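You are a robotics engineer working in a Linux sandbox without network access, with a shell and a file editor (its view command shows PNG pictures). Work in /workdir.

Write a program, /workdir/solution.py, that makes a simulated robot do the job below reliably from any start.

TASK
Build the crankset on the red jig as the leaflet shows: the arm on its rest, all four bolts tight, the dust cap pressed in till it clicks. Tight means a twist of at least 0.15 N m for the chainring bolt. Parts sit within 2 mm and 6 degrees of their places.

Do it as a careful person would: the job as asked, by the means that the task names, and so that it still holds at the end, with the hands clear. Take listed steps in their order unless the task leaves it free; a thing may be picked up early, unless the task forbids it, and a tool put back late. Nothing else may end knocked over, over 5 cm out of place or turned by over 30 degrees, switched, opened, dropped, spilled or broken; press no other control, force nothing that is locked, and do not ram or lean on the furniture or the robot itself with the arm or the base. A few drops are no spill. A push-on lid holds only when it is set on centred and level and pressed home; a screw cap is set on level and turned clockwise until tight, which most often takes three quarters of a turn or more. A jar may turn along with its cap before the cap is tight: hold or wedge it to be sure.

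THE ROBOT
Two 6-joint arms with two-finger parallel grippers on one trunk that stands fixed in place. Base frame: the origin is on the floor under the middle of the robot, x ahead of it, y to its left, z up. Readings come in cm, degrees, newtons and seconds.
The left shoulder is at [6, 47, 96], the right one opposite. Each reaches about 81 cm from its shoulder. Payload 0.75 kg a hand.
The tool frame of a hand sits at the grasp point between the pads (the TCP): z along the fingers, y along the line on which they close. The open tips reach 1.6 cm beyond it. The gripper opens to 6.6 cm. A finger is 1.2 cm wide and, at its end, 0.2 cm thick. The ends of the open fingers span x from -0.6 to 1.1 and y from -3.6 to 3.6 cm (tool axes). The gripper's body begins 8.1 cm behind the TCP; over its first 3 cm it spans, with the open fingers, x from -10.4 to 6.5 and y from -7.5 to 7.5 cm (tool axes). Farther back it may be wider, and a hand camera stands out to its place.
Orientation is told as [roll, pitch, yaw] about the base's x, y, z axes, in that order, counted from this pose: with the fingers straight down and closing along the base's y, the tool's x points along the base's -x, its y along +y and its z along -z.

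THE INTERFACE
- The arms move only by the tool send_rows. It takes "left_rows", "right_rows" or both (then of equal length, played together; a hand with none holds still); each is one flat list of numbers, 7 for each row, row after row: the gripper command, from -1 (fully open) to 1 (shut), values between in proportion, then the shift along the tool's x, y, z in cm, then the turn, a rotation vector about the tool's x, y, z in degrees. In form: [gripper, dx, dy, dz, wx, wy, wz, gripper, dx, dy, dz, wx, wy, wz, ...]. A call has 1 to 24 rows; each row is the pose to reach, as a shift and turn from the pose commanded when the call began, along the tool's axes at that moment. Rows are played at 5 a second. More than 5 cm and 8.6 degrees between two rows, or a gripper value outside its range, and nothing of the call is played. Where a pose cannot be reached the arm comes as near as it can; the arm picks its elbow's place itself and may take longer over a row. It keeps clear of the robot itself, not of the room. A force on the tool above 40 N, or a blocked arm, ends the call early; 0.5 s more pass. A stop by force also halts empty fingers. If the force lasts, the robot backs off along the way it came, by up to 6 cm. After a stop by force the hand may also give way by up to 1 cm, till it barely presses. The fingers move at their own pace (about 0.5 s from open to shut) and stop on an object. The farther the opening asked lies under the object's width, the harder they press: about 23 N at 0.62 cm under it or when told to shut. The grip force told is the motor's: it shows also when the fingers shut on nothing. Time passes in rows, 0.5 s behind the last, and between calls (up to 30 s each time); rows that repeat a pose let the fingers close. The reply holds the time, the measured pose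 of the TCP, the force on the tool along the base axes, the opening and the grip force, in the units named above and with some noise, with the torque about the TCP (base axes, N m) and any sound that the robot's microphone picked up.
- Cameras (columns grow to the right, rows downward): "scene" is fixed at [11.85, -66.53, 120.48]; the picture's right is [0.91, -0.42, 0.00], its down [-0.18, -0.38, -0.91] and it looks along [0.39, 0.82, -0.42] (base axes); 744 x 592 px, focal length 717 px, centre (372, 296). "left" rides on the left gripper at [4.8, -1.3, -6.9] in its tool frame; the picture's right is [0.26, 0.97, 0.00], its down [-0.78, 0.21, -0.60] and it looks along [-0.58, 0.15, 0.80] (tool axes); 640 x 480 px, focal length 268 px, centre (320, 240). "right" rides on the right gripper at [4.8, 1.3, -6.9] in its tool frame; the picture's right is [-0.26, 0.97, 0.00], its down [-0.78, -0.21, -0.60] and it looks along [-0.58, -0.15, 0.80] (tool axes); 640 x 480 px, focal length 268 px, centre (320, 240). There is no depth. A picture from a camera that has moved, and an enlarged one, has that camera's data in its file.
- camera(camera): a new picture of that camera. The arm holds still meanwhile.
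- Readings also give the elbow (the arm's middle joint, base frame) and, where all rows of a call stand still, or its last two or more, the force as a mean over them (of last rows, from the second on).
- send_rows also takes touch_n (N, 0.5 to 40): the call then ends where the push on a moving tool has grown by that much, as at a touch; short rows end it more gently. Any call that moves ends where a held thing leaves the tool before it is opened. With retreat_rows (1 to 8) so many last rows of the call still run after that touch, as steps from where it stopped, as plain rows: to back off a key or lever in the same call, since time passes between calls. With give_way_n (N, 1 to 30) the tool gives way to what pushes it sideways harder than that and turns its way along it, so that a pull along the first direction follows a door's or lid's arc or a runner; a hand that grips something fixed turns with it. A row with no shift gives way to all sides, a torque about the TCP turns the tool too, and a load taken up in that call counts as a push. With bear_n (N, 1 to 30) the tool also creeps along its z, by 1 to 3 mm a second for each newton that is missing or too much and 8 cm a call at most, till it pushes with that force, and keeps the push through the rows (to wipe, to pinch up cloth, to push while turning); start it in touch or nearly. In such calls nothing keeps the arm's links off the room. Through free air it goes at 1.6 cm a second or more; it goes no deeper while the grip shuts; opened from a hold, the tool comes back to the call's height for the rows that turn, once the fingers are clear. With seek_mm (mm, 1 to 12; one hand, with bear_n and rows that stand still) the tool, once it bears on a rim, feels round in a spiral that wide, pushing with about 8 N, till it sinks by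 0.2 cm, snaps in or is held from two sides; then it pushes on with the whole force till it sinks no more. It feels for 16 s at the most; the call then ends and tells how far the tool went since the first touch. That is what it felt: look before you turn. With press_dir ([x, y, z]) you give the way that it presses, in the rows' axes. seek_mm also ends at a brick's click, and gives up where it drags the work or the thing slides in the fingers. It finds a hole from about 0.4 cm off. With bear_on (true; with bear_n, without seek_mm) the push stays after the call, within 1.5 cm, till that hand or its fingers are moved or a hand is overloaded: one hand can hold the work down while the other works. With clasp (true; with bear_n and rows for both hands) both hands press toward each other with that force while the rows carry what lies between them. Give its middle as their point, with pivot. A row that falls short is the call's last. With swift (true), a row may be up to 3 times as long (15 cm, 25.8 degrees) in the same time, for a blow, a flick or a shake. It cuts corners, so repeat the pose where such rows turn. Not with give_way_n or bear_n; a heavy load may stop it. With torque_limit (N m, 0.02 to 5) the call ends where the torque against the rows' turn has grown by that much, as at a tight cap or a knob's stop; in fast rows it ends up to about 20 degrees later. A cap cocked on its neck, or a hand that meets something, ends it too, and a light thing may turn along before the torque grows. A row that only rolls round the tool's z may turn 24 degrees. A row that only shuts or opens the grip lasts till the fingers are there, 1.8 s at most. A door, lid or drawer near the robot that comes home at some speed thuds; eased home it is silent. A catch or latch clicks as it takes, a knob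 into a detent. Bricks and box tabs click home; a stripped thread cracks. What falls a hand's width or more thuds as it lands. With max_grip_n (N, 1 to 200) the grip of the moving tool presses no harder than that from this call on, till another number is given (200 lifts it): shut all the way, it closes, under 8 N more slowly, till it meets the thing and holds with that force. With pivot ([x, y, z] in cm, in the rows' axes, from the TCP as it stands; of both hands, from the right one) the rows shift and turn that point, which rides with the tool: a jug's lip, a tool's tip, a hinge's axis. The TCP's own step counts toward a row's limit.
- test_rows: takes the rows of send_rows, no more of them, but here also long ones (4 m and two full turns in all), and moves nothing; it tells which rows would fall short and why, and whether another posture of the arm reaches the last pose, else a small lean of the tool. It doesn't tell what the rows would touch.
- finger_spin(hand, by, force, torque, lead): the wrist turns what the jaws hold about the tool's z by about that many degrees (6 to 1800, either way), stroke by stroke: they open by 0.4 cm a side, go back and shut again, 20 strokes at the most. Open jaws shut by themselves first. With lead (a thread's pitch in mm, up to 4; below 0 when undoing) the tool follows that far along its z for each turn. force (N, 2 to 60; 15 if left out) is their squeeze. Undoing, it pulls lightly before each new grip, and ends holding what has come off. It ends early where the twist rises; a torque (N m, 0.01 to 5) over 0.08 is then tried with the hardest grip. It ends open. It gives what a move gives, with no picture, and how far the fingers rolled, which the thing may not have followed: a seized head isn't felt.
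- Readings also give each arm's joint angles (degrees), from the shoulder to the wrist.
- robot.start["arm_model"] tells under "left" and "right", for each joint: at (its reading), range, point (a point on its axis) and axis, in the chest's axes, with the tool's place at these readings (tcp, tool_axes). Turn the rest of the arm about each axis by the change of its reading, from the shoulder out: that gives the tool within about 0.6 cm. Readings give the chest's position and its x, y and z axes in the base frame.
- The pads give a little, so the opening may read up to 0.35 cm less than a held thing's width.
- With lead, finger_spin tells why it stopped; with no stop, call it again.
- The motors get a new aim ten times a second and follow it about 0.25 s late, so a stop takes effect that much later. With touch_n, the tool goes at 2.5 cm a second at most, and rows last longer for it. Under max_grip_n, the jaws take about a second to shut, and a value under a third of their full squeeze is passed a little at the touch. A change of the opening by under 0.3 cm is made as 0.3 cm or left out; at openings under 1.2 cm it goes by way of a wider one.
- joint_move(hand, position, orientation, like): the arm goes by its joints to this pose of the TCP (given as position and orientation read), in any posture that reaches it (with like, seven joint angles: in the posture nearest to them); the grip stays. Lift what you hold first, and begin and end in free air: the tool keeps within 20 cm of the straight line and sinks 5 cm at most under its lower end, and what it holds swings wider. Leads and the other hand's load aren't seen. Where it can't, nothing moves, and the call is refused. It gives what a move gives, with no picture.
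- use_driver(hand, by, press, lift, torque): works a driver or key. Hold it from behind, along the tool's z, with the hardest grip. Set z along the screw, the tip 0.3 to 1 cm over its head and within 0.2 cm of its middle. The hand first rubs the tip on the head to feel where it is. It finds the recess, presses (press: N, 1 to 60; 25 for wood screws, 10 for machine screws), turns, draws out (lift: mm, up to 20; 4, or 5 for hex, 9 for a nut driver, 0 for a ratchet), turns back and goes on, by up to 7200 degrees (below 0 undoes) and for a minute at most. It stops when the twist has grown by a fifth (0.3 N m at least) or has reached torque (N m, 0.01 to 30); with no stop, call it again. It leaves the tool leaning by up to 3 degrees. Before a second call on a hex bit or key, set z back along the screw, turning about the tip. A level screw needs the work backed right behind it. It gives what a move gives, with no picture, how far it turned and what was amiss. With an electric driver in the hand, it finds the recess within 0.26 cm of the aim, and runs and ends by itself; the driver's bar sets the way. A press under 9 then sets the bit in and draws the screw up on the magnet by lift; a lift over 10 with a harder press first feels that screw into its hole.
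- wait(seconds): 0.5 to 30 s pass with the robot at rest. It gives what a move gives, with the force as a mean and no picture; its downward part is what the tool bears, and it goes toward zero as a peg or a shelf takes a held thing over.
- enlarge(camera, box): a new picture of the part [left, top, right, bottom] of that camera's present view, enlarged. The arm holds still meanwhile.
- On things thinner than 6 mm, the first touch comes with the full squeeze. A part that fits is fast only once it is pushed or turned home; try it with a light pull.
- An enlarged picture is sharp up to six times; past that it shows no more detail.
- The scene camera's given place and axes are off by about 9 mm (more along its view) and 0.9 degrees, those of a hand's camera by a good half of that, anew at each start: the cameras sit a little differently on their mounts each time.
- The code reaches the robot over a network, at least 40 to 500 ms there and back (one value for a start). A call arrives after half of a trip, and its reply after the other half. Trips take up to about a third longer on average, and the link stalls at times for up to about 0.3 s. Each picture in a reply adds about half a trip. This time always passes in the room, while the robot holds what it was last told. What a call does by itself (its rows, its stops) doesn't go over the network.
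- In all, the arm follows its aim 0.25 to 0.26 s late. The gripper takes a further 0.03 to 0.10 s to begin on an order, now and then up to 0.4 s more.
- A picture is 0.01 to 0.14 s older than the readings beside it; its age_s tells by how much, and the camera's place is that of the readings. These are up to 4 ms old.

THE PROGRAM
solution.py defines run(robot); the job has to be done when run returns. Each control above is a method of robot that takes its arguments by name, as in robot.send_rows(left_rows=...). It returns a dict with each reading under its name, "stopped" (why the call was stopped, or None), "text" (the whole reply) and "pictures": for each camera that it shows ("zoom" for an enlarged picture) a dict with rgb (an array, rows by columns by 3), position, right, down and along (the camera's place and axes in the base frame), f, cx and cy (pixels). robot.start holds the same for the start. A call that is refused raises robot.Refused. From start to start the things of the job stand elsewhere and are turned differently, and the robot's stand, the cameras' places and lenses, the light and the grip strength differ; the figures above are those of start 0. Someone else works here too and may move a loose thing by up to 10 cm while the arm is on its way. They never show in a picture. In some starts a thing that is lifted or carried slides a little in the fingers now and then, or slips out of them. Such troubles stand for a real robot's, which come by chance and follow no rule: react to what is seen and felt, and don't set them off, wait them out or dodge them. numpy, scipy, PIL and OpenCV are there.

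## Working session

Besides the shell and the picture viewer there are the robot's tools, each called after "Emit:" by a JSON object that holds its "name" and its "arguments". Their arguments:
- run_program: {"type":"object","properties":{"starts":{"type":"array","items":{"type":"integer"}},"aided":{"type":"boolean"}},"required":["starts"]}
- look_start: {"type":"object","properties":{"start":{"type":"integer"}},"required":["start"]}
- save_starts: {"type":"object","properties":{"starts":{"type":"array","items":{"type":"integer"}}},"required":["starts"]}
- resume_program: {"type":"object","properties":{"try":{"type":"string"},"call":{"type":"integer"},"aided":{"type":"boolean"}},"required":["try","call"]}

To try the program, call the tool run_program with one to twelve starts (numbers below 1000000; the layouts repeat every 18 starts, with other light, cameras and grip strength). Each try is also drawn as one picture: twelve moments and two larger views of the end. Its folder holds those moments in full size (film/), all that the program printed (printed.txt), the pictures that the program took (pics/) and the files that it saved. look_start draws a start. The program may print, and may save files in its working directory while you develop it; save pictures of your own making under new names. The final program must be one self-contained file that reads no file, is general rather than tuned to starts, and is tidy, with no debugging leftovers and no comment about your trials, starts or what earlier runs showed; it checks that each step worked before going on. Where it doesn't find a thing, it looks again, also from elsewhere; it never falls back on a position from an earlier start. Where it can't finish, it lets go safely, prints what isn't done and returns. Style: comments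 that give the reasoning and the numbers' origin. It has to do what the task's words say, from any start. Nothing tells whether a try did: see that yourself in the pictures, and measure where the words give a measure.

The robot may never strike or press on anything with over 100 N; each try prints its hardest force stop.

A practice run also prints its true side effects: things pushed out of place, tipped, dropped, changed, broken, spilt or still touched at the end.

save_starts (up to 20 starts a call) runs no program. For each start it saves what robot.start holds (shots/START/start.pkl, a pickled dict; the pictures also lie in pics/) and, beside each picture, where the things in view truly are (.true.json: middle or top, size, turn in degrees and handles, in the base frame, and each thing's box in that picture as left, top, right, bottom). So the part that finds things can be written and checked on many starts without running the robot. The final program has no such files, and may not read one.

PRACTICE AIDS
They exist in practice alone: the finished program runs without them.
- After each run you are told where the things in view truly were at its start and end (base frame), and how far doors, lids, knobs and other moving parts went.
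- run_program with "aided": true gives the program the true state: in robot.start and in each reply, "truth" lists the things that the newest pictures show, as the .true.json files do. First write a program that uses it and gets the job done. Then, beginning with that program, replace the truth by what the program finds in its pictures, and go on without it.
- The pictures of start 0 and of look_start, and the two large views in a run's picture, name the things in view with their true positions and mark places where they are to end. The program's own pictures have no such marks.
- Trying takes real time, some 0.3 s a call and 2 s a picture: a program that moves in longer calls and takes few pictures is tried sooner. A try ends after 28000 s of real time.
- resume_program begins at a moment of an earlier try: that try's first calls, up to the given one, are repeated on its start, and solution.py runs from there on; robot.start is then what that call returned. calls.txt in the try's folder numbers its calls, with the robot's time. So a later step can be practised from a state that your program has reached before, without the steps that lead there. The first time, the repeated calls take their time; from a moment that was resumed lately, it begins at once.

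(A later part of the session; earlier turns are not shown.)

```bash
cd /workdir; cat src/i_handle.py
```

```text
# ---------------------------------------------------------------------------------------------
# Handling parts: choosing a grasp, taking a part, and setting it down.
# ---------------------------------------------------------------------------------------------

GAP = 1.2  # the fingers open this much wider than the part
PADS = shift(0.32, 0, 1.2)  # where the pads bear, in the tool frame
DETOUR = 2.5  # what setting a part down on the way costs, next to the grasps' awkwardness


def transfers(kind, here, there):
    """The cost of each grasp from here to there, for each turn that leaves the part the same."""
    steps = range(0, len(HEADINGS), kind.period // HEADING_STEP)
    return here[..., None, :, :] + np.stack([np.roll(there, -k, -2) for k in steps], -3)


def cheapest(kind, here, there):
    return transfers(kind, here, there).min((-3, -2, -1))


class Handler(Finder):
    def grasp_costs(self, arm, part, poses, gap=GAP):
        """What each of a part's grasps costs, with the part at this pose or at each of these."""
        kind = part.kind
        tools = poses[..., None, None, :, :] @ kind.grasps[kind.taken]
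        cost = arm.strain(tools) + (LEANS / 30) ** 2
        ok = np.isfinite(cost)
        if ok.any():
            room, balls = self.room(part), hand_balls(kind.width + gap)
            ends = balls[:, 2] > 0
            body = clearance(room, balls[~ends], tools[ok])
            clear = np.minimum(body, clearance(room, balls[ends], tools[ok]) + 0.1) > 0
            cost[ok] += np.where(clear, 2 * (1 - body).clip(0) ** 2, np.inf)
        table = np.full(poses.shape[:-2] + kind.grasps.shape[:2], np.inf)
        table[..., kind.taken, :] = cost
        return table

    def plan(self, arm, part, goal):
        """The best grasp for a transfer, and the goal turned as that grasp needs it."""
        kind = part.kind
        total = transfers(kind, *(self.grasp_costs(arm, part, pose) for pose in (part.pose, goal)))
        k, i, j = np.unravel_index(np.argmin(total), total.shape)
        if not np.isfinite(total[k, i, j]):
            raise Mishap(f"the {kind.name} cannot be reached")
        dbg("  plan", arm.side, total[k, i, j], "lean", LEANS[j])  # DEV
        return kind.grasps[i, j], goal @ turn(2, k * kind.period)

    def spots(self, part, arms, reserved=np.zeros((0, 8))):
        """Poses on bare table that suit these arms, and what their want of room costs.

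        The crank may jut out over the table's front edge, as long as its feet are on the table.
        """
        kind, known = part.kind, self.bare.copy()
        for slab in self.slabs[1:]:
            known |= within(slab, TABLE_GRID).reshape(known.shape)
        known = cv2.morphologyEx(known, cv2.MORPH_CLOSE, np.ones((5, 5), np.uint8))
        rim = cv2.distanceTransform(np.pad(known, 1), cv2.DIST_L2, 5)[1:-1, 1:-1]
        vacant = (known | (known.cumsum(1) == 0)).astype(np.float32)
        step = 2 if kind.small else 1
        places = TABLE_GRID[::step, ::step][(rim * self.bare)[::step, ::step] > 2.5]
        far = np.max([np.abs(norm((places - arm.base)[:, :2], axis=1) - 45) for arm in arms], 0)
        yaws = np.arange(0, 360, 5 + 10 * kind.small) if kind.period == 360 else [0]
        nearest = np.argsort(far)[:400]
        if not len(nearest):
            raise Unreachable("no bare place on the table has been seen")
        poses = (from_steps(np.pad(places[nearest], ((0, 0), (0, 3))))[:, None]
                 @ np.array([turn(2, yaw) @ shift(-kind.grip_x) for yaw in yaws])).reshape(-1, 4, 4)
        far, outline = np.repeat(far[nearest], len(yaws)), underside(kind.blocks) + (0, 0, 0.8, 0)

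        def least(chart, points, at):
            cells = points[:, :2] @ at[:, :2, :2].transpose(0, 2, 1) + at[:, None, :2, 3]
            return sample(chart, cells - TABLE_GRID[0, 0, :2], cv2.BORDER_CONSTANT).min(1)

        room = np.vstack([self.room(part)[1:], reserved])
        free = least(rim, CRANK_FEET if kind is CRANK else outline, poses) - 0.7
        for points in (outline[::13], outline):  # a few points weed out most poses cheaply
            ok = free > 0.7
            if ok.any():
                free[ok] = np.minimum.reduce([free[ok], 9 * least(vacant, points, poses[ok]),
                                              clearance(room, points, poses[ok])])
        cost = np.where(free > 0.7, 0.3 * (3.5 - free).clip(0) ** 2, np.inf)
        best = np.argsort(far + 2 * cost)[:1400 // kind.taken.sum()]
        return poses[best], cost[best]

    def best_move(self, part, spots, cost):
        """The cheapest way to put a part on one of these spots: its cost, the arm and the spot."""
        totals = np.array([cost + cheapest(part.kind, self.grasp_costs(arm, part, part.pose),
                                           self.grasp_costs(arm, part, spots)) for arm in self.arms])
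        k, i = np.unravel_index(np.argmin(totals), totals.shape)
        return totals[k, i], self.arms[k], spots[i]

    def best_way(self, part, goal):
        """Only the left arm reaches the jig.  Where it cannot well take the part there in one
        grasp, either arm first moves the part to a better spot; else the spot given is None."""
        kind, left = part.kind, self.left
        there = self.grasp_costs(left, part, goal)
        direct = cheapest(kind, self.grasp_costs(left, part, part.pose), there), left, None
        if direct[0] < there.min() + DETOUR + 1:
            return direct
        spots, cost = self.spots(part, self.arms)
        onward = cost + cheapest(kind, self.grasp_costs(left, part, spots), there) + DETOUR
        return min(direct, self.best_move(part, spots, onward), key=lambda way: way[0])

    def strewn(self):
        """The small parts that lie on the table itself."""
        return [part for part in self.parts
                if part.kind.small and not part.lost and part.pose[2, 3] < TABLE + 0.5]

    def clear_away(self, blocks, margin):
        """Move the small parts that lie within `margin` of these blocks."""
        reserved = blocks + (0, 0, 0, 0, 0, margin, -1, 1)
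        for part in self.strewn():
            if clearance(reserved, underside(part.kind.blocks), part.pose) < 0:
                cost, arm, spot = self.best_move(part, *self.spots(part, self.arms, reserved))
                dbg("  clear", part.kind.name, cost, arm.side, spot[:3, 3])  # DEV
                if np.isfinite(cost):
                    self.move(arm, part, spot)

    def bring_in_reach(self, part, goal):
        cost, arm, spot = self.best_way(part, goal)
        if cost > 3 * DETOUR and not part.kind.small:
            self.overlooked = self.strewn()  # there is little bare table that both arms reach
            try:
                freer, _, place = self.best_way(part, goal)
            finally:
                self.overlooked = []
            if freer < cost - DETOUR:
                self.clear_away(placed(place, part.kind.blocks), 2.5)
                cost, arm, spot = self.best_way(part, goal)
        dbg("  way", cost, arm.side, spot is not None and (spot[:3, 3], yaw_of(spot)))  # DEV
        if not np.isfinite(cost):
            raise Unreachable(f"the {part.kind.name} cannot be brought to its place")
        if spot is not None:
            self.move(arm, part, spot)

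    def stand_up(self, part):
        """A lying part is taken leaning to one side and put down leaning to the other.  Where the
        hand cannot lean that way, it first lays the part down in a better direction."""
        kind, options = part.kind, []
        for arm in self.arms:
            spots, cost = self.spots(part, [arm])
            here, laid = (self.grasp_costs(arm, part, poses) for poses in (part.pose, spots))
            stood = spots[:, None] @ kind.stood
            there = (self.grasp_costs(arm, part, stood) + cost[:, None, None, None]
                     + 3 * np.linspace(0, 1, len(kind.stood))[:, None, None] ** 2)
            direct = cheapest(kind, here, there)
            i, j = np.unravel_index(np.argmin(direct), direct.shape)
            options.append((direct[i, j], arm, stood[i, j], spots[i]))
            turned = cheapest(kind, here, laid) + cheapest(kind, laid, there.min((0, 1))) + cost
            options.append((turned.min() + DETOUR, arm, spots[np.argmin(turned)], None))
        cost, arm, goal, standing = min(options, key=lambda option: option[0])
        dbg("  stand up", [round(o[0], 1) for o in options], goal[:3, 3])  # DEV
        if not np.isfinite(cost):
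            raise Unreachable(f"the lying {kind.name} cannot be stood up")
        self.move(arm, part, goal)
        if standing is not None:
            part.kind, part.pose = kind.upright, standing

    def move(self, arm, part, goal):
        self.set_down(arm, self.pick(arm, part, goal))

    def fetch(self, part, goal):
        """Get a part into the left hand, wherever and however it lies; gives the goal as pick does."""
        if part.lost:
            self.search(part)
        for _ in range(3):
            if part.kind is not part.kind.upright:
                self.stand_up(part)
        if part.kind is not part.kind.upright:
            raise Mishap(f"the {part.kind.name} still lies on its side")
        self.bring_in_reach(part, goal)
        return self.pick(self.left, part, goal)

    def look_at_load(self, arm, view):
        """Fit the part in the fingers; it may have slid along the pads and swung between them."""
        kind, pads = arm.load.kind, inv(arm.held) @ PADS
        spin, best = 0.01 if kind.round else 1.0, None
        for slide, swing in ((0.1, 2), (0.4, 9)):
            rock = 7 if kind is SPACER else 0.3 + 0.3 * swing  # a spacer is held along two lines
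            found = find(view, about(kind.shape, pads), view.tool @ PADS,
                         (slide, 0.03 + 0.2 * slide, slide, rock, swing, spin), count=400 + 100 * swing)
            dbg("  load", found.share, to_steps(inv(view.tool @ PADS) @ found.pose))  # DEV
            if best is None or found.share > best.share + 0.08:
                best = found
            if best.share > 0.65:
                break
        arm.held = inv(view.tool) @ best.pose @ inv(pads)
        show("load", view, (kind.shape, view.tool @ arm.held))  # DEV

    def holds(self, arm, kind):
        """The pads give a little, and a bolt's head has flats."""
        return -0.45 < arm.width - kind.width < 0.25

    def pick(self, arm, part, goal):
        """Take a part so that it can be set at `goal`; gives the goal as the grasp needs it turned."""
        kind = part.kind
        self.use(arm)
        grasp, _ = self.plan(arm, part, goal)
        arm.travel(self.room(), raised(part.pose @ grasp, 3.5), opening=kind.width + GAP)
        found = self.sight(arm, part, 1.2)
        if found.share < GOOD_SHARE:
            part.lost = True
            raise Mishap(f"the {kind.name} is not where it was")
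        part.pose = raised(found.pose, part.pose[2, 3] - found.pose[2, 3])
        grasp, goal = self.plan(arm, part, goal)
        target = found.pose @ grasp
        arm.go(raised(target, 3.0), raised(target, 1.5), target, pace=2.5)
        miss = arm.settle(target, (0.2, kind.depth_tolerance))
        arm.grip(0)
        dbg("  gripped", miss, "width", arm.width, arm.reply[arm.side + "_grip_force"])  # DEV
        if not self.holds(arm, kind):
            raise Mishap(f"the {kind.name} is not in the fingers")
        held = inv(arm.tool) @ found.pose
        arm.load, arm.held = part, shift(0, (inv(grasp) - held)[1, 3], 0) @ held
        arm.go(raised(target, 1.0), raised(target, 2.2), pace=1.2, free=False)
        return goal

    def let_go(self, arm):
        """Open the fingers and rise clear."""
        part, start = arm.load, arm.tool
        part.pose, arm.load = start @ arm.held, None
        arm.grip(part.kind.width + GAP)
        arm.go(raised(start, 1.2), raised(start, 3.0), pace=1.5, free=False)

    def view_of_load(self, arm, *more):
        """A picture of the part in the fingers and of these points, as large as they allow."""
        kind = arm.load.kind
        if not self.holds(arm, kind):
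            raise Mishap(f"the {kind.name} has slipped from the fingers")
        if not kind.small:
            return arm.look()
        middle = apply(arm.tool @ arm.held, kind.middle)
        return arm.zoom(np.vstack([ball(middle, kind.size + 0.3), *more]))

    def set_down(self, arm, goal):
        """Put the part in the fingers on the table."""
        part = arm.load
        arm.travel(self.room(), raised(goal @ inv(arm.held), 1.5 + arm.table_rise))
        self.look_at_load(arm, self.view_of_load(arm))
        tapper = Tapper(arm, raised(goal @ inv(arm.held), arm.table_rise), arm.held[:3, 3])
        for _ in range(4):
            depth = tapper.land()[2]
            dbg("  down", depth, arm.table_rise, arm.reply[arm.side + "_contact_force"])  # DEV
            if depth < 0.2:
                break
            tapper.aim_at(raised(tapper.target, -depth))  # it has met nothing yet
        if part.kind.small and part.kind is part.kind.upright:
            arm.table_rise = np.clip((arm.tool @ arm.held - goal)[2, 3], -0.5, 0.6)
        self.let_go(arm)
        part.pose = flat(*part.pose[:2, 3], goal[2, 3], yaw_of(part.pose))

    def insert(self, arm, goal, entry, landmark, place, aside=(0, 0, 0), ledge=None):
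        """Bring the part in the fingers into a close fit that begins `entry` over its seat `goal`.

        The part and a landmark (a shape at `place`) are measured in one picture, taken with the
        part a little `aside` where it would hide the landmark.  Pictures tell heights only within
        2 mm; where that will not do, the part first feels a `ledge`, a point told from the fit's
        mouth.  Gives the Tapper that got it in.
        """
        kind, seat = arm.load.kind, goal
        for attempt, short in enumerate((0.04, 0.08, 0.0, 0.04, 0.12, -0.04)):
            hover = shift(*aside) @ raised(seat, entry + 1.0) @ inv(arm.held)
            if attempt:
                arm.go(raised(arm.tool, 1.0), hover, pace=1.0, free=False)
            else:
                arm.travel(self.room(), raised(hover, 1.5), hover)
            view = self.view_of_load(arm, ball(raised(seat, entry)[:3, 3], kind.size + 0.4))
            self.look_at_load(arm, view)
            found = find(view, landmark, place, (0.08, 0.08, 0.05, 0.1, 0.1, 0.3))
            show("mark", view, (kind.shape, view.tool @ arm.held), (landmark, found.pose))  # DEV
            dbg("  mark", found.share, to_steps(inv(place) @ found.pose), "tilt", tilt_of(view.tool @ arm.held))  # DEV
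            if found.share < 0.17:  # the part hides much of it: 0.3 and more is usual
                raise Mishap(f"the place for the {kind.name} is not where it was")
            seat = flat(*found.pose[:3, 3], yaw_of(found.pose)) @ inv(place) @ goal
            # Under load the hand creeps outward, so the aim is a little short, and it is varied.
            mouth = shift(*polar(-short, arm.q[0], entry)) @ seat
            if kind.round:
                mouth = flat(*mouth[:3, 3], yaw_of(arm.tool @ arm.held))
            if any(aside) or tilt_of(arm.tool @ arm.held) > 1:
                arm.go(raised(mouth, 0.8) @ inv(arm.held), pace=1.0)
            tapper = Tapper(arm, mouth @ inv(arm.held), arm.held[:3, 3])
            if ledge is not None:
                tapper.aim_at(shift(*ledge) @ tapper.target)
                felt = tapper.feel(0.35)
                dbg("  ledge", felt)  # DEV
                tapper.aim_at(shift(*-ledge) @ tapper.target)
            for _ in range(5):
                depth = tapper.tap(0.3, 0.4)[2]
                if depth > 0.15:
                    return tapper
                if depth < -0.12:  # it has not come down yet
                    tapper.deepen(-depth)
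        raise Mishap(f"the {kind.name} does not go in")
```

```bash
cd /workdir; cat src/k_job.py src/z_run.py
```

```text
# ---------------------------------------------------------------------------------------------
# The job, in the leaflet's order.
# ---------------------------------------------------------------------------------------------

TRIES = 7
TIGHT = 0.15  # N m, as the task asks
THREAD_PITCH = 0.125
THREAD_START = 0.26  # a bolt drops this far into its nut before the thread takes it
THREAD_LENGTH = NUT_TOP - THREAD_START - BOLT_SEAT
CAP_SEAT = CRANK_SEAT + HUB_TOP - PLUG_LENGTH
STROKE_OPENING = BOLT.width + 0.7
STROKE_GRIP = (SHANK_LENGTH + 0.15) * UP  # low on the head, since the fingers creep up as they turn

CRAMPED = 8.0  # the cost of a stroke in which the fingers would brush the crank's arm
JIG_SHIFT = 4.2  # nothing may end over 5 cm out of place
# Pulled by the near post on the rest's side, the jig trails straight toward the left shoulder.
JIG = Kind("jig", jig_shape, 2 * POST_RADIUS, 360, JIG_BLOCKS[:1], lambda h: (HOLES[3] + 2.3 * UP, 1))

# Where loose parts may lie, and from where to look for them, in the crank board's frame.
LOOSE_ZONE = np.array([(-11, -2, 0, 36, 17.5, 0, 0, 0)])
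STATIONS = ([("right", x, y) for x, y in ((-10, -10), (10, -10), (-26, -9), (13, 4), (-22, 7))]
            + [("left", x, y) for x, y in ((-26, -10), (-38, -6), (-24, 7))])


class Job(Mechanic):
    def __init__(self, robot):
        super().__init__(robot)
        self.jig = self.jig_home = self.hole_angles = None
        self.upset = False  # whether the last thing tried went wrong

    def steps(self):
        """(what, whether later steps depend on it, method, arguments)."""
        def four(text, step, vital=True):
            return [(f"{text} {i + 1}", vital, step, i) for i in range(4)]

        bolts = zip(four("bolt", self.fit_bolt), four("running down bolt", self.run_down))
        return ([("finding the jig and the crank board", True, self.get_bearings),
                 ("finding the sleeve nuts and the dust cap", True, self.survey),
                 ("finding the chainrings", True, self.find_rings),
                 ("drawing the jig within reach", False, self.draw_jig_near)]
                + four("sleeve nut", self.fit_nut)
                + [("small chainring", True, self.fit_plate, SMALL_RING, POST_TOP)]
                + four("spacer", self.fit_spacer)
                + [("large chainring", True, self.fit_plate, LARGE_RING, LARGE_RING_SEAT),
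                   ("crank", True, self.fit_plate, CRANK, CRANK_SEAT)]
                + [step for pair in bolts for step in pair]
                + [("taking the hex key", False, self.take_key),
                   ("handing the hex key over", False, self.fetch_key)]
                + four("proving the twist with the hex key on bolt", self.tighten, False)
                + [("handing the hex key back", True, self.key_to_right),
                   ("putting the hex key away", True, self.return_key),
                   ("dust cap", True, self.fit_cap), ("pressing the dust cap in", True, self.press_cap)])

    def of_kind(self, kind):
        return [part for part in self.parts if part.kind.upright is kind]

    def hole(self, i, level):
        """The i-th post, farthest first, at a height over the table; x points outward."""
        return self.jig @ turn(2, self.hole_angles[i]) @ shift(5.2, 0, level)

    def place_jig(self, pose):
        """Enter the jig where it is seen, with all that is on it."""
        pose = flat(*pose[:2, 3], TABLE, yaw_of(pose))
        for part in self.parts:
            if part.fitted:
                part.pose = pose @ inv(self.jig) @ part.pose
        self.jig = pose
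        self.furnish("jig", pose, JIG_BLOCKS)

    def find_jig(self):
        """The jig stands loose, and may have been pushed."""
        arm = self.left
        view = arm.look() if arm.load else self.look_from(arm, apply(self.jig, (4, 0, 3)), 14)
        if self.of_kind(CRANK)[0].fitted:
            found = find(view, crank_shape, raised(self.jig, CRANK_SEAT), (0.7, 0.7, 0.1, 0.2, 0.2, 3),
                         count=1500)
        else:
            found = find_slab(view, redness, jig_shape, PLATE, PLATE_TOP, self.jig, 1.5, 0.1)
        show("jig", view, (crank_shape if self.of_kind(CRANK)[0].fitted else jig_shape, found.pose))  # DEV
        dbg("  jig", found.share, to_steps(inv(self.jig) @ found.pose))  # DEV
        if found.share > 0.3:
            self.place_jig(found.pose)

    def get_bearings(self):
        left, right = self.arms
        for arm in self.arms:
            arm.anchor()
        if self.jig is None:
            self.place_jig(self.learn_arm(left, redness, jig_shape, PLATE, PLATE_TOP, JIG_BLOCKS,
                                          JIG_SIGHTS))
            self.jig_home = self.jig
        self.hole_angles = sorted(HOLE_ANGLES, key=lambda a: -norm(apply(self.jig, polar(5.2, a)) - left.base))
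        board = self.learn_arm(right, woodness, board_shape, BOARD, BOARD_TOP, BOARD_BLOCKS,
                               BOARD_SIGHTS)
        self.furnish("board", board, BOARD_BLOCKS)
        # Each arm's own frame may be a cm off; the jig, seen by both, brings them together.
        end = np.array([14.0, 0.0, PLATE_TOP])
        view = self.look_from(right, apply(self.jig, end), 24)
        found = find_slab(view, redness, jig_shape, PLATE, PLATE_TOP, self.jig, 1.2, 0.1)
        gap = (apply(self.jig, end) - apply(found.pose, end)) * (1, 1, 0) * (found.share > 0.25)
        show("cross", view, (jig_shape, found.pose))  # DEV
        dbg("  cross", found.share, apply(self.jig, end) - apply(found.pose, end), yaw_of(self.jig) - yaw_of(found.pose))  # DEV
        right.base, self.board = right.base + gap, shift(*gap) @ board
        self.furnish("board", self.board, BOARD_BLOCKS)
        self.parts = [Part(kind, self.board @ place) for kind, places in
                      ((SPACER, SPACER_PEGS), (BOLT, BOLT_CUPS), (CRANK, [CRANK_STAND]))
                      for place in places]

    def survey(self):
        def missing():
            return [kind for kind, count in ((NUT, 4), (CAP, 1)) if len(self.of_kind(kind)) < count]

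        zone = placed(self.board, LOOSE_ZONE)[0]
        views = [(station, swing) for swing in (0, 45, -45) for station in STATIONS]
        for i, ((side, x, y), swing) in enumerate(views):
            if i >= 3 and not missing():  # the first three also show where the table is bare
                self.parts.sort(key=lambda part: norm(part.pose[:3, 3] - self.left.base))
                return
            try:
                view = self.look_from(getattr(self, side), apply(self.board, (x, y, 0)), 17, swing)
            except Unreachable:
                continue
            show("over", view)  # DEV
            self.map_table(view)
            for part in self.small_parts(view, missing(), zone) if missing() else ():
                if part.kind.upright in missing():
                    self.parts.append(part)
                if not missing():
                    break
        if missing():
            raise Unreachable(f"a {missing()[0].name} is nowhere to be seen")

    def find_rings(self):
        """Their board lies beyond the jig's left end, the small ring first."""
        small = Part(SMALL_RING, self.jig @ shift(-20, -3, RING_STAND))
        self.search(small, 11)
        large = Part(LARGE_RING, shift(*polar(-RING_SPACING, yaw_of(self.jig))) @ small.pose)
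        self.search(large, 9)
        x, y, _ = small.pose[:3, 3] - large.pose[:3, 3]
        middle = (small.pose[:2, 3] + large.pose[:2, 3]) / 2
        self.furnish("rings", flat(*middle, TABLE, np.degrees(np.arctan2(y, x))),
                     RING_BOARD_BLOCKS)
        self.parts += [small, large]

    def draw_jig_near(self):
        """Beside the crank's arm, only fingers that stand almost upright can turn a bolt.  Where
        that is out of reach, the jig is drawn toward the shoulder, or as the ring board lets it."""
        arm, far = self.left, self.jig_home @ turn(2, self.hole_angles[0]) @ shift(5.2, 0, BOLT_SEAT)
        if self.best_stroke(placed(raised(self.jig_home, CRANK_SEAT), CRANK.blocks), far)[0] < CRAMPED:
            return
        goals = np.array([shift(*polar(-JIG_SHIFT, arm.bearing(far[:3, 3]) + aside)) @ self.jig_home
                          for aside in range(0, 61, 5)])
        gaps = clearance(self.furniture["rings"], np.c_[PLATE, np.ones(4), np.zeros(4)], goals)
        goal = goals[np.argmax(gaps.clip(None, 0.8))]
        if norm((goal - self.jig)[:2, 3]) < 0.7:
            return
        self.clear_away(placed(goal, JIG.blocks), 1.0)
        self.use(arm)
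        target = self.jig @ self.plan(arm, Part(JIG, self.jig), goal)[0]
        arm.travel(self.room(), raised(target, 3.5), opening=JIG.width + 1.4)
        arm.go(raised(target, 1.5), target, pace=2)
        arm.settle(target, (0.2, 0.2))
        arm.grip(0)
        if not self.holds(arm, JIG):
            raise Mishap("the jig's post is not in the fingers")
        held = inv(arm.tool) @ self.jig
        try:
            arm.drag((goal - self.jig)[:3, 3])
        finally:
            self.place_jig(arm.tool @ held)
        arm.grip(JIG.width + 1.4)
        arm.go(raised(arm.tool, 3.5), free=False)
        self.find_jig()
        dbg("  drawn", to_steps(inv(self.jig_home) @ self.jig), to_steps(inv(self.jig_home) @ goal))  # DEV

    def fit_part(self, part, goal, entry, landmark, place, **options):
        """Fetch a part, put it in its place, and look that it is there."""
        arm, goal = self.left, self.fetch(part, goal)
        tapper = self.insert(arm, goal, entry, landmark, place, **options)
        if entry > 0.35:
            depth = tapper.play([tapper.level(d, 1) for d in np.linspace(0.5, entry + 0.1, 3)])[2]
            dbg("  seat", depth, entry)  # DEV
        arm.relax()
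        self.let_go(arm)
        part.pose = goal
        found = self.sight(arm, part, 0.4)
        if found.share < 0.3:  # its neighbours hide some of it
            part.lost = True
            raise Mishap(f"the {part.kind.name} has not stayed in its place")
        if found.share > GOOD_SHARE and norm(found.pose[:3, 3] - goal[:3, 3]) > 0.3 + 0.3 * (part.kind is CAP):
            part.pose = found.pose
            raise Mishap(f"the {part.kind.name} is not seated")
        part.fitted = True

    def fit_nut(self, i):
        post = flat(*self.hole(i, POST_TOP)[:3, 3], yaw_of(self.jig))
        try:
            self.fit_part(self.of_kind(NUT)[i], post @ flat(0, 0, -FLANGE, 30), FLANGE, post_shape, post)
        except Unreachable as mishap:
            crank = self.of_kind(CRANK)[0]
            if crank.pose[2, 3] < TABLE + 1:
                raise
            self.bring_in_reach(crank, raised(self.jig, CRANK_SEAT))  # it has to leave its stand anyway
            if crank.pose[2, 3] > TABLE + 1:
                raise
            raise Mishap(f"{mishap}, but the crank is now out of the way") from mishap

    def fit_spacer(self, i):
        self.fit_part(self.of_kind(SPACER)[i], self.hole(i, SPACER_SEAT), NUT_TOP - SPACER_SEAT,
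                      lambda eye: barrel_shape(eye, SPACER_SEAT - NUT_SEAT), self.hole(i, NUT_SEAT))

    def fit_plate(self, kind, level):
        """A ring or the crank goes over all four nuts; the crank would hide them from the camera."""
        self.fit_part(self.of_kind(kind)[0], raised(self.jig, level), NUT_TOP - level,
                      stack_shape(level), self.jig, aside=(-2.2 * (kind is CRANK), 0, 0))

    def fit_bolt(self, i):
        """Once in, a bolt must not be lifted, as its nut would come along; so it feels its depth."""
        ledge = self.hole(i, 0)[:3, :3] @ (0.75, 0, SPIDER_TOP - NUT_TOP)
        self.fit_part(self.of_kind(BOLT)[i], self.hole(i, NUT_TOP - THREAD_START), THREAD_START,
                      lobe_shape, self.hole(i, NUT_SEAT), ledge=ledge)

    def fit_cap(self):
        self.left.heard_click = False
        self.fit_part(self.of_kind(CAP)[0], raised(self.jig, CAP_SEAT + 0.3), 0.3, hub_shape,
                      raised(self.jig, CRANK_SEAT))

    def best_stroke(self, room, seat):
        """Its cost, the lean, and the headings from which and to which the fingers turn a bolt.

        The hand's balls have a margin of some 0.25 cm, which may be used up beside the crank's arm.
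        """
        tools = seat @ np.array([[grasp_at(STROKE_GRIP, h, lean) for lean in LEANS] for h in HEADINGS])
        lack = -clearance(room, hand_balls(STROKE_OPENING), tools)
        cost = (self.left.strain(tools, 1.0) + (LEANS / 30) ** 2
                + np.where(lack < 0.6, 25 * (lack - 0.1).clip(0), np.inf))
        options = []
        for span in (20, 30, 40, 50, 70, 100, 150):  # a swift row turns by 25 degrees at most
            worst = np.max([np.roll(cost, -k, 0) for k in range(span // HEADING_STEP + 1)], 0)
            i, j = np.unravel_index(np.argmin(worst), worst.shape)
            options.append((worst[i, j] + 150 / span, LEANS[j], HEADINGS[i] + span, HEADINGS[i]))
        dbg("  strokes", min(options))  # DEV
        return min(options)

    def run_down(self, i):
        """Turn a bolt with the fingers till it is seated, and as tight as they get it."""
        arm, part, seat = self.left, self.of_kind(BOLT)[i], self.hole(i, BOLT_SEAT)
        cost, lean, first, last = self.best_stroke(self.room(part), seat)
        if not np.isfinite(cost):
            raise Unreachable("the fingers have no room to turn a bolt")
        span, opening = first - last, STROKE_OPENING

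        def hand(heading, height=0.0):
            return raised(seat, height) @ grasp_at(STROKE_GRIP, heading, lean)

        def head():
            """The bolt's pose, seen from above; pictures put it some 0.1 cm too high."""
            arm.travel(self.room(), raised(hand(first - span / 2), 3.8), opening=opening)
            view = arm.zoom(ball(apply(seat, 1.7 * UP), 1.7))
            found = max((find(view, head_shape, raised(seat, z), (0.12, 0.12, 0.15, 0.1, 0.1, 0.01))
                         for z in (0.1, 0.45, 0.8)), key=lambda f: f.share)
            show("head", view, (head_shape, found.pose))  # DEV
            dbg("  head", found.share, to_steps(inv(seat) @ found.pose))  # DEV
            if found.share < GOOD_SHARE:
                raise Mishap("a bolt's head is not to be seen")
            return found.pose

        def strokes(heights):
            """The wrist trails the fingers by about a row, so it rests that long at either end.
            A gentle grip (some 9 N) slips on a seated head without shoving the jig."""
            rows, forth = [], np.linspace(first, last, int(np.ceil(span / 25)) + 1)
            for height, lower in zip(heights, [*heights[1:], 0]):
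                rows += [(h, height, 0.9) for h in (*forth[1:], last)]
                rows += [(h, lower, opening) for h in (*forth[-2::-1], first)]
            aims, _ = arm.commands([hand(h, height) for h, height, _ in rows])
            arm.send(aims, [row[2] for row in rows], swift=True)

        def wring(**options):
            """One slow stroke with the hardest grip; tells whether it was stopped."""
            arm.grip(0)
            try:
                arm.send(arm.commands([hand(h) for h in np.linspace(first, max(last, first - 40), 9)])[0],
                         **options)
            except Mishap:
                if "torque" not in arm.reply["stopped"]:
                    raise
            stopped = arm.reply["stopped"]
            dbg("  wring", bool(stopped), arm.width, arm.reply["left_grip_force"], np.dot(arm.reply["left_ft_torque"], arm.tool[:3, 2]), wrap(yaw_of(arm.tool) - yaw_of(hand(first))), arm.miss(hand(first), TIP)[:3], TRUTH(seat[:3, 3]))  # DEV
            arm.grip(opening)
            arm.go(hand(first), free=False)
            return bool(stopped)

        before = head()
        height = np.clip(before[2, 3] - seat[2, 3] - 0.1, 0, THREAD_LENGTH)
        seat = flat(*before[:2, 3], seat[2, 3], yaw_of(seat))
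        arm.go(raised(hand(first, height), 2.5), hand(first, height), pace=2.5)
        strokes(np.arange(height, 0, -THREAD_PITCH * (span - 6) / 360))  # some 6 degrees are lost
        for _ in range(14):
            if all(wring(torque_limit=0.06) for _ in range(2)):  # a free bolt takes next to nothing
                break
            strokes([0] * (200 // span))
        wring()
        arm.go(raised(arm.tool, 2.5), free=False)
        arm.anchor()
        part.pose = head()
        if part.pose[2, 3] - seat[2, 3] > 0.3:
            raise Mishap("a bolt has not gone all the way down")
        if norm(part.pose[:2, 3] - self.hole(i, 0)[:2, 3]) > 0.25:
            self.find_jig()
            part.pose = self.hole(i, part.pose[2, 3] - TABLE)

    def fetch_key(self):
        self.key_to_left([self.hole(i, BOLT_SEAT + BOLT_LENGTH)[:3, 3] for i in range(4)])

    def tighten(self, i):
        if not self.left.load:
            raise Unreachable("the hex key is not at hand")
        for _ in range(4):
            self.seat_key(self.of_kind(BOLT)[i])
            twist = self.twist_key()
            if twist > TIGHT + 0.07:
                return
        raise Mishap(f"a bolt has taken only {twist:.2f} N m")

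    def press_cap(self):
        """Shut fingers press on the cap's middle, harder each time, till it clicks."""
        arm, part = self.left, self.of_kind(CAP)[0]
        grasp, _ = self.plan(arm, part, part.pose)
        arm.travel(self.room(), raised(part.pose @ grasp, 3.5), opening=CAP.width + GAP)
        found = self.sight(arm, part, 0.5)
        target = raised(found.pose @ grasp, CAP_HEIGHT - 0.68 + 0.1)
        arm.go(raised(target, 1.5), opening=0.0)
        for force in (8, 14, 20, 26):
            if arm.heard_click:
                break
            arm.go(raised(target, 0.6), target, pace=1.0, free=False)
            arm.settle(target, (0.15, 0.2))
            arm.bear_down(force)
            dbg("  pressed", force, arm.miss(target, TIP), arm.reply["text"][-150:] if arm.heard_click else "")  # DEV
        arm.go(raised(target, 3.0), free=False)
        arm.grip(CAP.width + GAP)
        self.sight(arm, part, 0.5)  # DEV
        if not arm.heard_click:
            raise Mishap("the dust cap has not clicked")

    def recover(self):
        """After a mishap: get the hands clear, and put down whatever they still hold."""
        for arm in self.arms:
            part = arm.load
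            if part and not self.holds(arm, part.kind):
                x, y, _ = place_of(arm.tool @ arm.held)
                part.pose, part.lost, arm.load = flat(x, y, part.pose[2, 3]), True, None
            if arm.load and part.kind is KEY:
                continue  # it has to go back into its holder
            if not arm.load:
                arm.grip(min(6.6, max(arm.opening, arm.width + 0.8, 2.0)))
            if arm.tool[2, 3] < TABLE + 20:
                arm.go(raised(arm.tool, 3.0), pace=1.5, free=False)
            arm.anchor()
            if arm.load and part.kind.small:
                spots, cost = self.spots(part, [arm])
                goals = spots[:, None] @ np.array([turn(2, a) for a in range(0, 360, 30)])
                cost = cost[:, None] + arm.strain(goals @ inv(arm.held))
                self.set_down(arm, goals[np.unravel_index(np.argmin(cost), cost.shape)])
            elif arm.load:
                self.set_down(arm, part.pose)

    def persist(self, step, *arguments):
        for attempt in range(TRIES):
            try:
                if self.upset:
                    at_jig = self.parts and norm((self.left.tool - self.jig)[:2, 3]) < 11
                    self.recover()
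                    if at_jig:
                        self.find_jig()
                    self.upset = False
                return step(*arguments)
            except Mishap as mishap:
                self.upset = True
                if isinstance(mishap, Unreachable) or attempt == TRIES - 1:
                    raise
                print(f"Trying again: {mishap}.")
                dbg("MISHAP", mishap)  # DEV

    def withdraw(self):
        """Empty hands, away from the work."""
        for action in (self.key_to_right, self.return_key, self.abandon_key,
                       lambda: self.park(self.left), lambda: self.park(self.right)):
            try:
                self.persist(action)
            except Mishap as mishap:
                print(f"While withdrawing: {mishap}.")


def run(robot):
    job = Job(robot)
    steps, undone = job.steps(), []
    for i, (text, vital, *step) in enumerate(steps):
        try:
            job.persist(*step)
        except Mishap as mishap:
            print(f"Giving up on {text}: {mishap}.")
            undone += [later[0] for later in steps[i:]] if vital else [text]
            if vital:
                break
    job.withdraw()
    print("Not done: " + "; ".join(undone) + "." if undone else "The crankset is built.")
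```

```bash
cd /workdir; cat src/h_survey.py
```

```text
# ---------------------------------------------------------------------------------------------
# Finding the jig, the boards and the parts.
# ---------------------------------------------------------------------------------------------

# Views for calibration, in the slab's frame: (point, distance, swing, lean).  They turn each
# wrist joint well both ways.
JIG_SIGHTS = (((5, 0, 1), 16, 0, 8), ((1, 0, 4), 7, 45, 0), ((1, 0, 4), 7, -45, 0),
              ((0, 0, 4), 6, 0, 25))
BOARD_SIGHTS = (((0, 0, 2), 22, -25, 10), ((-9, -3, 2), 12, 20, 0), ((6, -5, 2), 14, -45, 0),
                ((-4, -4, 2), 13, -20, 28))
TABLE_GRID = np.stack(np.meshgrid(np.arange(15.0, 85), np.arange(-65.0, 75), TABLE), -1)[:, :, 0]
LEVEL_HAND = reach_to(np.array([48.0, -50.0, TABLE + 30]), -4, 85)  # room to turn the wrist up
GOOD_SHARE = 0.5  # a part in plain view shows 0.7 to 0.95 of its edges, anything else under 0.4


def specks(view, blocks):
    """Pixels of small things on the table or the boards, the most striking first.

    On a top view of the picture, a small thing has edges in all directions, unlike a board's rim
    or a shadow; the weaker direction is its score.  What the blocks hide is left out.
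    """
    hidden = finger_cover(view)
    for points in map(corners_of, blocks):
        if apply(inv(view.camera), points)[:, 2].min() > 1:
            outline = cv2.convexHull(view.pixels(points).clip(-9999, 9999).astype(np.int32))
            cv2.fillConvexPoly(hidden, outline, 1)
    eye, line = view.camera[:3, 3], np.arange(-36, 36, 0.15)
    grid = np.stack(np.meshgrid(line + eye[0], line + eye[1], TABLE + 1), -1)[:, :, 0]
    u = view.pixels(grid)
    clear = 1 - cv2.dilate(hidden, np.ones((5, 5), np.uint8)).astype(np.float32)
    seen = ((sample(clear, u, cv2.BORDER_CONSTANT) > 0.99) & ((grid - eye) @ view.camera[:3, 2] > 3)
            & (norm(grid - eye, axis=-1) < 1.8 * (eye[2] - TABLE))).astype(np.float32)
    top = sample(view.image, u)
    top /= cv2.GaussianBlur(top.mean(2) + 0.05, (0, 0), 10)[..., None]
    gx, gy = (cv2.Sobel(top, -1, *k, scale=1 / 8) * cv2.erode(seen, None)[..., None]
              for k in ((1, 0), (0, 1)))
    xx, xy, yy = (cv2.GaussianBlur(a.sum(2), (0, 0), 3.5) for a in (gx * gx, gx * gy, gy * gy))
    score = np.sqrt(np.maximum((xx + yy) / 2 - np.hypot((xx - yy) / 2, xy), 0))
    score += 0.2 * cv2.GaussianBlur(sample(is_orange(view).astype(np.float32), u) * seen, (0, 0), 6)
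    peaks = (score == cv2.dilate(score, np.ones((15, 15), np.uint8))) & (seen > 0) & (score > 0.04)
    return u[peaks][np.argsort(-score[peaks])]


def match(view, kind, guess, radius):
    """The best fit of a part that lies about level within `radius` of a guess, turned any way."""
    if kind.small:
        yaws, spread = np.arange(0, kind.period, 20), (0.08, 0.08, 0.07, 0.1, 0.1, 8)
    else:
        yaws, spread = np.arange(0, kind.period, 4), (0.2, 0.2, 0.2, 0.5, 1.5, 2)
    spread = np.array(spread) * (1, 1, 1, 1, 1, 0.001 if kind.round else 1)
    poses = scan(view, kind.shape, guess, radius, yaws, 5 if kind.period == 360 else 3)
    fits = [find(view, kind.shape, pose, spread) for pose in poses]
    if kind is not kind.upright:
        for found in fits:
            found.share = shaded_share(view, kind.shape, found.pose)
    return max(fits, key=lambda found: found.share)


class Part:
    def __init__(self, kind, pose):
        self.kind, self.pose, self.lost, self.fitted = kind, pose, False, False


class Finder:
    """The two arms, and what is known of the room."""

    def __init__(self, robot):
        self.robot = robot
        self.left, self.right = self.arms = Arm(robot, "left"), Arm(robot, "right")
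        self.slabs, self.fixtures, self.furniture, self.parts = TABLE_BLOCK, np.zeros((0, 8)), {}, []
        self.bare = np.zeros(TABLE_GRID.shape[:2], np.uint8)
        self.overlooked = []  # parts that a plan takes to be out of the way

    def furnish(self, name, pose, blocks):
        """Enter the jig or a board, or move it."""
        self.furniture[name] = placed(pose, blocks)
        self.slabs = np.vstack([TABLE_BLOCK] + [group[:1] for group in self.furniture.values()])
        self.fixtures = np.vstack([group[1:] for group in self.furniture.values()])

    def things(self, without=None):
        """The blocks of all that stands on the slabs, but for parts in hand and one more."""
        skip = (without, self.left.load, self.right.load, *self.overlooked)
        return np.vstack([self.fixtures] + [placed(p.pose, p.kind.blocks) for p in self.parts
                                            if p not in skip and not p.lost])

    def room(self, without=None):
        return np.vstack([self.slabs, self.things(without)])

    def ground(self, point):
        return max(slab[7] for slab in self.slabs if within(slab, point)[0] or slab[7] == TABLE)

    def park(self, arm):
        """Fold an arm away before its own shoulder, out of the other's reach."""
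        home = reach_to(np.array([29.0, 1.06 * arm.shoulder[1], TABLE + 22]), 0, 0)
        if arm.bend < 0:
            arm.go(raised(arm.tool, 5), LEVEL_HAND)
            arm.bend = 1
            arm.anchor(home)
        if norm(arm.tool[:3, 3] - home[:3, 3]) > 3:
            arm.travel(self.room(), home)

    def use(self, arm):
        self.park(self.right if arm is self.left else self.left)

    def look_from(self, arm, point, distance, swing=0.0):
        """The camera sees a wide band across the point that the fingers aim at, 14 cm deep."""
        self.use(arm)
        arm.opening = 6.6
        arm.travel(self.room(), arm.viewpoint(self.room(), point, distance, swing))
        return arm.look()

    def learn_arm(self, arm, colour, shape, corners, top, blocks, sights):
        """Calibrate an arm on a slab; gives the slab's pose."""
        view = arm.view_from(self.robot.start["pictures"][arm.side])
        arm.lens = view.f, view.centre
        fingers = seat_camera(view)
        balance_colours(view)
        for station in (None, (38, 0.3), (38, 0.7), (38, 0.0), (48, 0.4)):
            arm.set_offsets(np.zeros(6))
            if station:
                view = self.look_from(arm, (station[0], station[1] * arm.shoulder[1], TABLE), 28)
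            pose, fits = slab_guess(view, colour, corners, top), []
            if pose is None:
                continue
            for sight, loose in zip((None,) + sights, [(4, 2.5), (1.5, 1)] + [(0.5, 0.4)] * 3):
                if sight:
                    room = np.vstack([self.room(), placed(pose, blocks)])
                    arm.travel(room, arm.viewpoint(room, apply(pose, sight[0]), *sight[1:]))
                    view = arm.look()
                fits.append(find_slab(view, colour, shape, corners, top, pose, *loose))
                if fits[-1].share < 0.15:
                    break
                pose, misses = calibrate(arm, fingers, fits, pose)
            else:
                dbg(arm.side, arm.offsets, pose[:3, 3], round(yaw_of(pose), 1), np.array(misses), np.array([f.share for f in fits]))  # DEV
                if np.median(misses) < 1.0:  # pixels
                    arm.set_level(TABLE - pose[2, 3])
                    return flat(*pose[:2, 3], TABLE, yaw_of(pose))
        raise Mishap(f"the {arm.side} hand's camera finds no board to go by")

    def sight(self, arm, part, radius):
        """Fit a part that is within `radius` of where it is thought to be."""
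        kind, guess = part.kind, part.pose
        if kind.small:
            view = arm.zoom(ball(apply(guess, kind.middle), kind.size + radius))
            found = match(view, kind, guess, radius)
        else:
            view = arm.look()
            found = find(view, kind.shape, guess, (radius / 2, radius / 2, 0.15, 0.5, 1.5, 3 * radius),
                         count=900)
        show("sight", view, (kind.shape, found.pose))  # DEV
        dbg("  sight", kind.name, found.share, to_steps(inv(guess) @ found.pose))  # DEV
        return found

    def map_table(self, view):
        green = sample(is_green(view) & (1 - finger_cover(view)), view.pixels(TABLE_GRID),
                       cv2.BORDER_CONSTANT)
        self.bare |= green & (norm(TABLE_GRID - view.camera[:3, 3], axis=-1) < 50)

    def small_parts(self, view, kinds, zone):
        """Enlarge the specks of a view that lie in a zone; yields the new parts of these kinds."""
        pixels = specks(view, self.things())
        for pixel in pixels[within(zone, view.on_level(pixels, TABLE + 1))][:7]:
            # The speck may lie on any slab that its ray meets.
            places = [(*view.on_level(pixel, z + 0.6)[:2], z) for z in np.unique(self.slabs[:, 7])]
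            places = [p for p in places if abs(self.ground(p) - p[2]) < 0.01] or places
            if clearance(self.things(), np.array([(0, 0, 0.6, 0)]), shift(*places[0])) < 0.3:
                continue
            zoom = view.arm.zoom(np.vstack([ball(p + 0.6 * UP, 2.3) for p in places]))
            found, form = max(((match(zoom, form, shift(*p), 1.0), form) for p in places
                               for kind in kinds for form in kind.forms), key=lambda x: x[0].share)
            show("speck", zoom, (form.shape, found.pose))  # DEV
            dbg("  speck", form.name, form is form.upright, found.share, found.seen, found.pose[:3, 3])  # DEV
            if found.share > GOOD_SHARE and found.seen > 40:
                x, y, z = found.pose[:3, 3]
                level = min(places, key=lambda p: abs(p[2] - z))[2]
                yield Part(form, flat(x, y, level, yaw_of(found.pose)))

    def large_part(self, view, kind, guess, radius):
        """A ring or the crank near a guess: on its stand, or else on a board or the table."""
        for z in (guess[2, 3], TABLE + BOARD_TOP, TABLE):
            found = match(view, kind, raised(guess, z - guess[2, 3]), radius)
            show("large", view, (kind.shape, found.pose))  # DEV
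            dbg("  large", kind.name, found.share, found.seen, found.pose[:3, 3], yaw_of(found.pose))  # DEV
            if found.share > GOOD_SHARE and found.seen > 100:
                return Part(kind, found.pose)
        return None

    def search(self, part, radius=13.0):
        """Look for a part from ever other sides, about where it last was."""
        kind, last = part.kind.upright, apply(part.pose, part.kind.middle) * (1, 1, 0) + TABLE * UP
        arms = sorted(self.arms, key=lambda arm: norm(last - arm.base))
        for back, swing in ((2, 0), (-7, 0), (11, 0), (2, 45), (2, -45)):
            for arm in [arm for arm in arms if norm(last - arm.base) < 80]:
                try:
                    view = self.look_from(arm, last - polar(back, arm.bearing(last) + swing), 18, swing)
                except Unreachable:
                    continue
                if kind.small:
                    found = next(self.small_parts(view, [kind], pillar(*last[:2], radius, 0, 0)), None)
                else:
                    found = self.large_part(view, kind, part.pose, radius)
                if found:
                    part.kind, part.pose, part.lost = found.kind, found.pose, False
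                    return
        raise Unreachable(f"the {kind.name} is nowhere to be seen")
```

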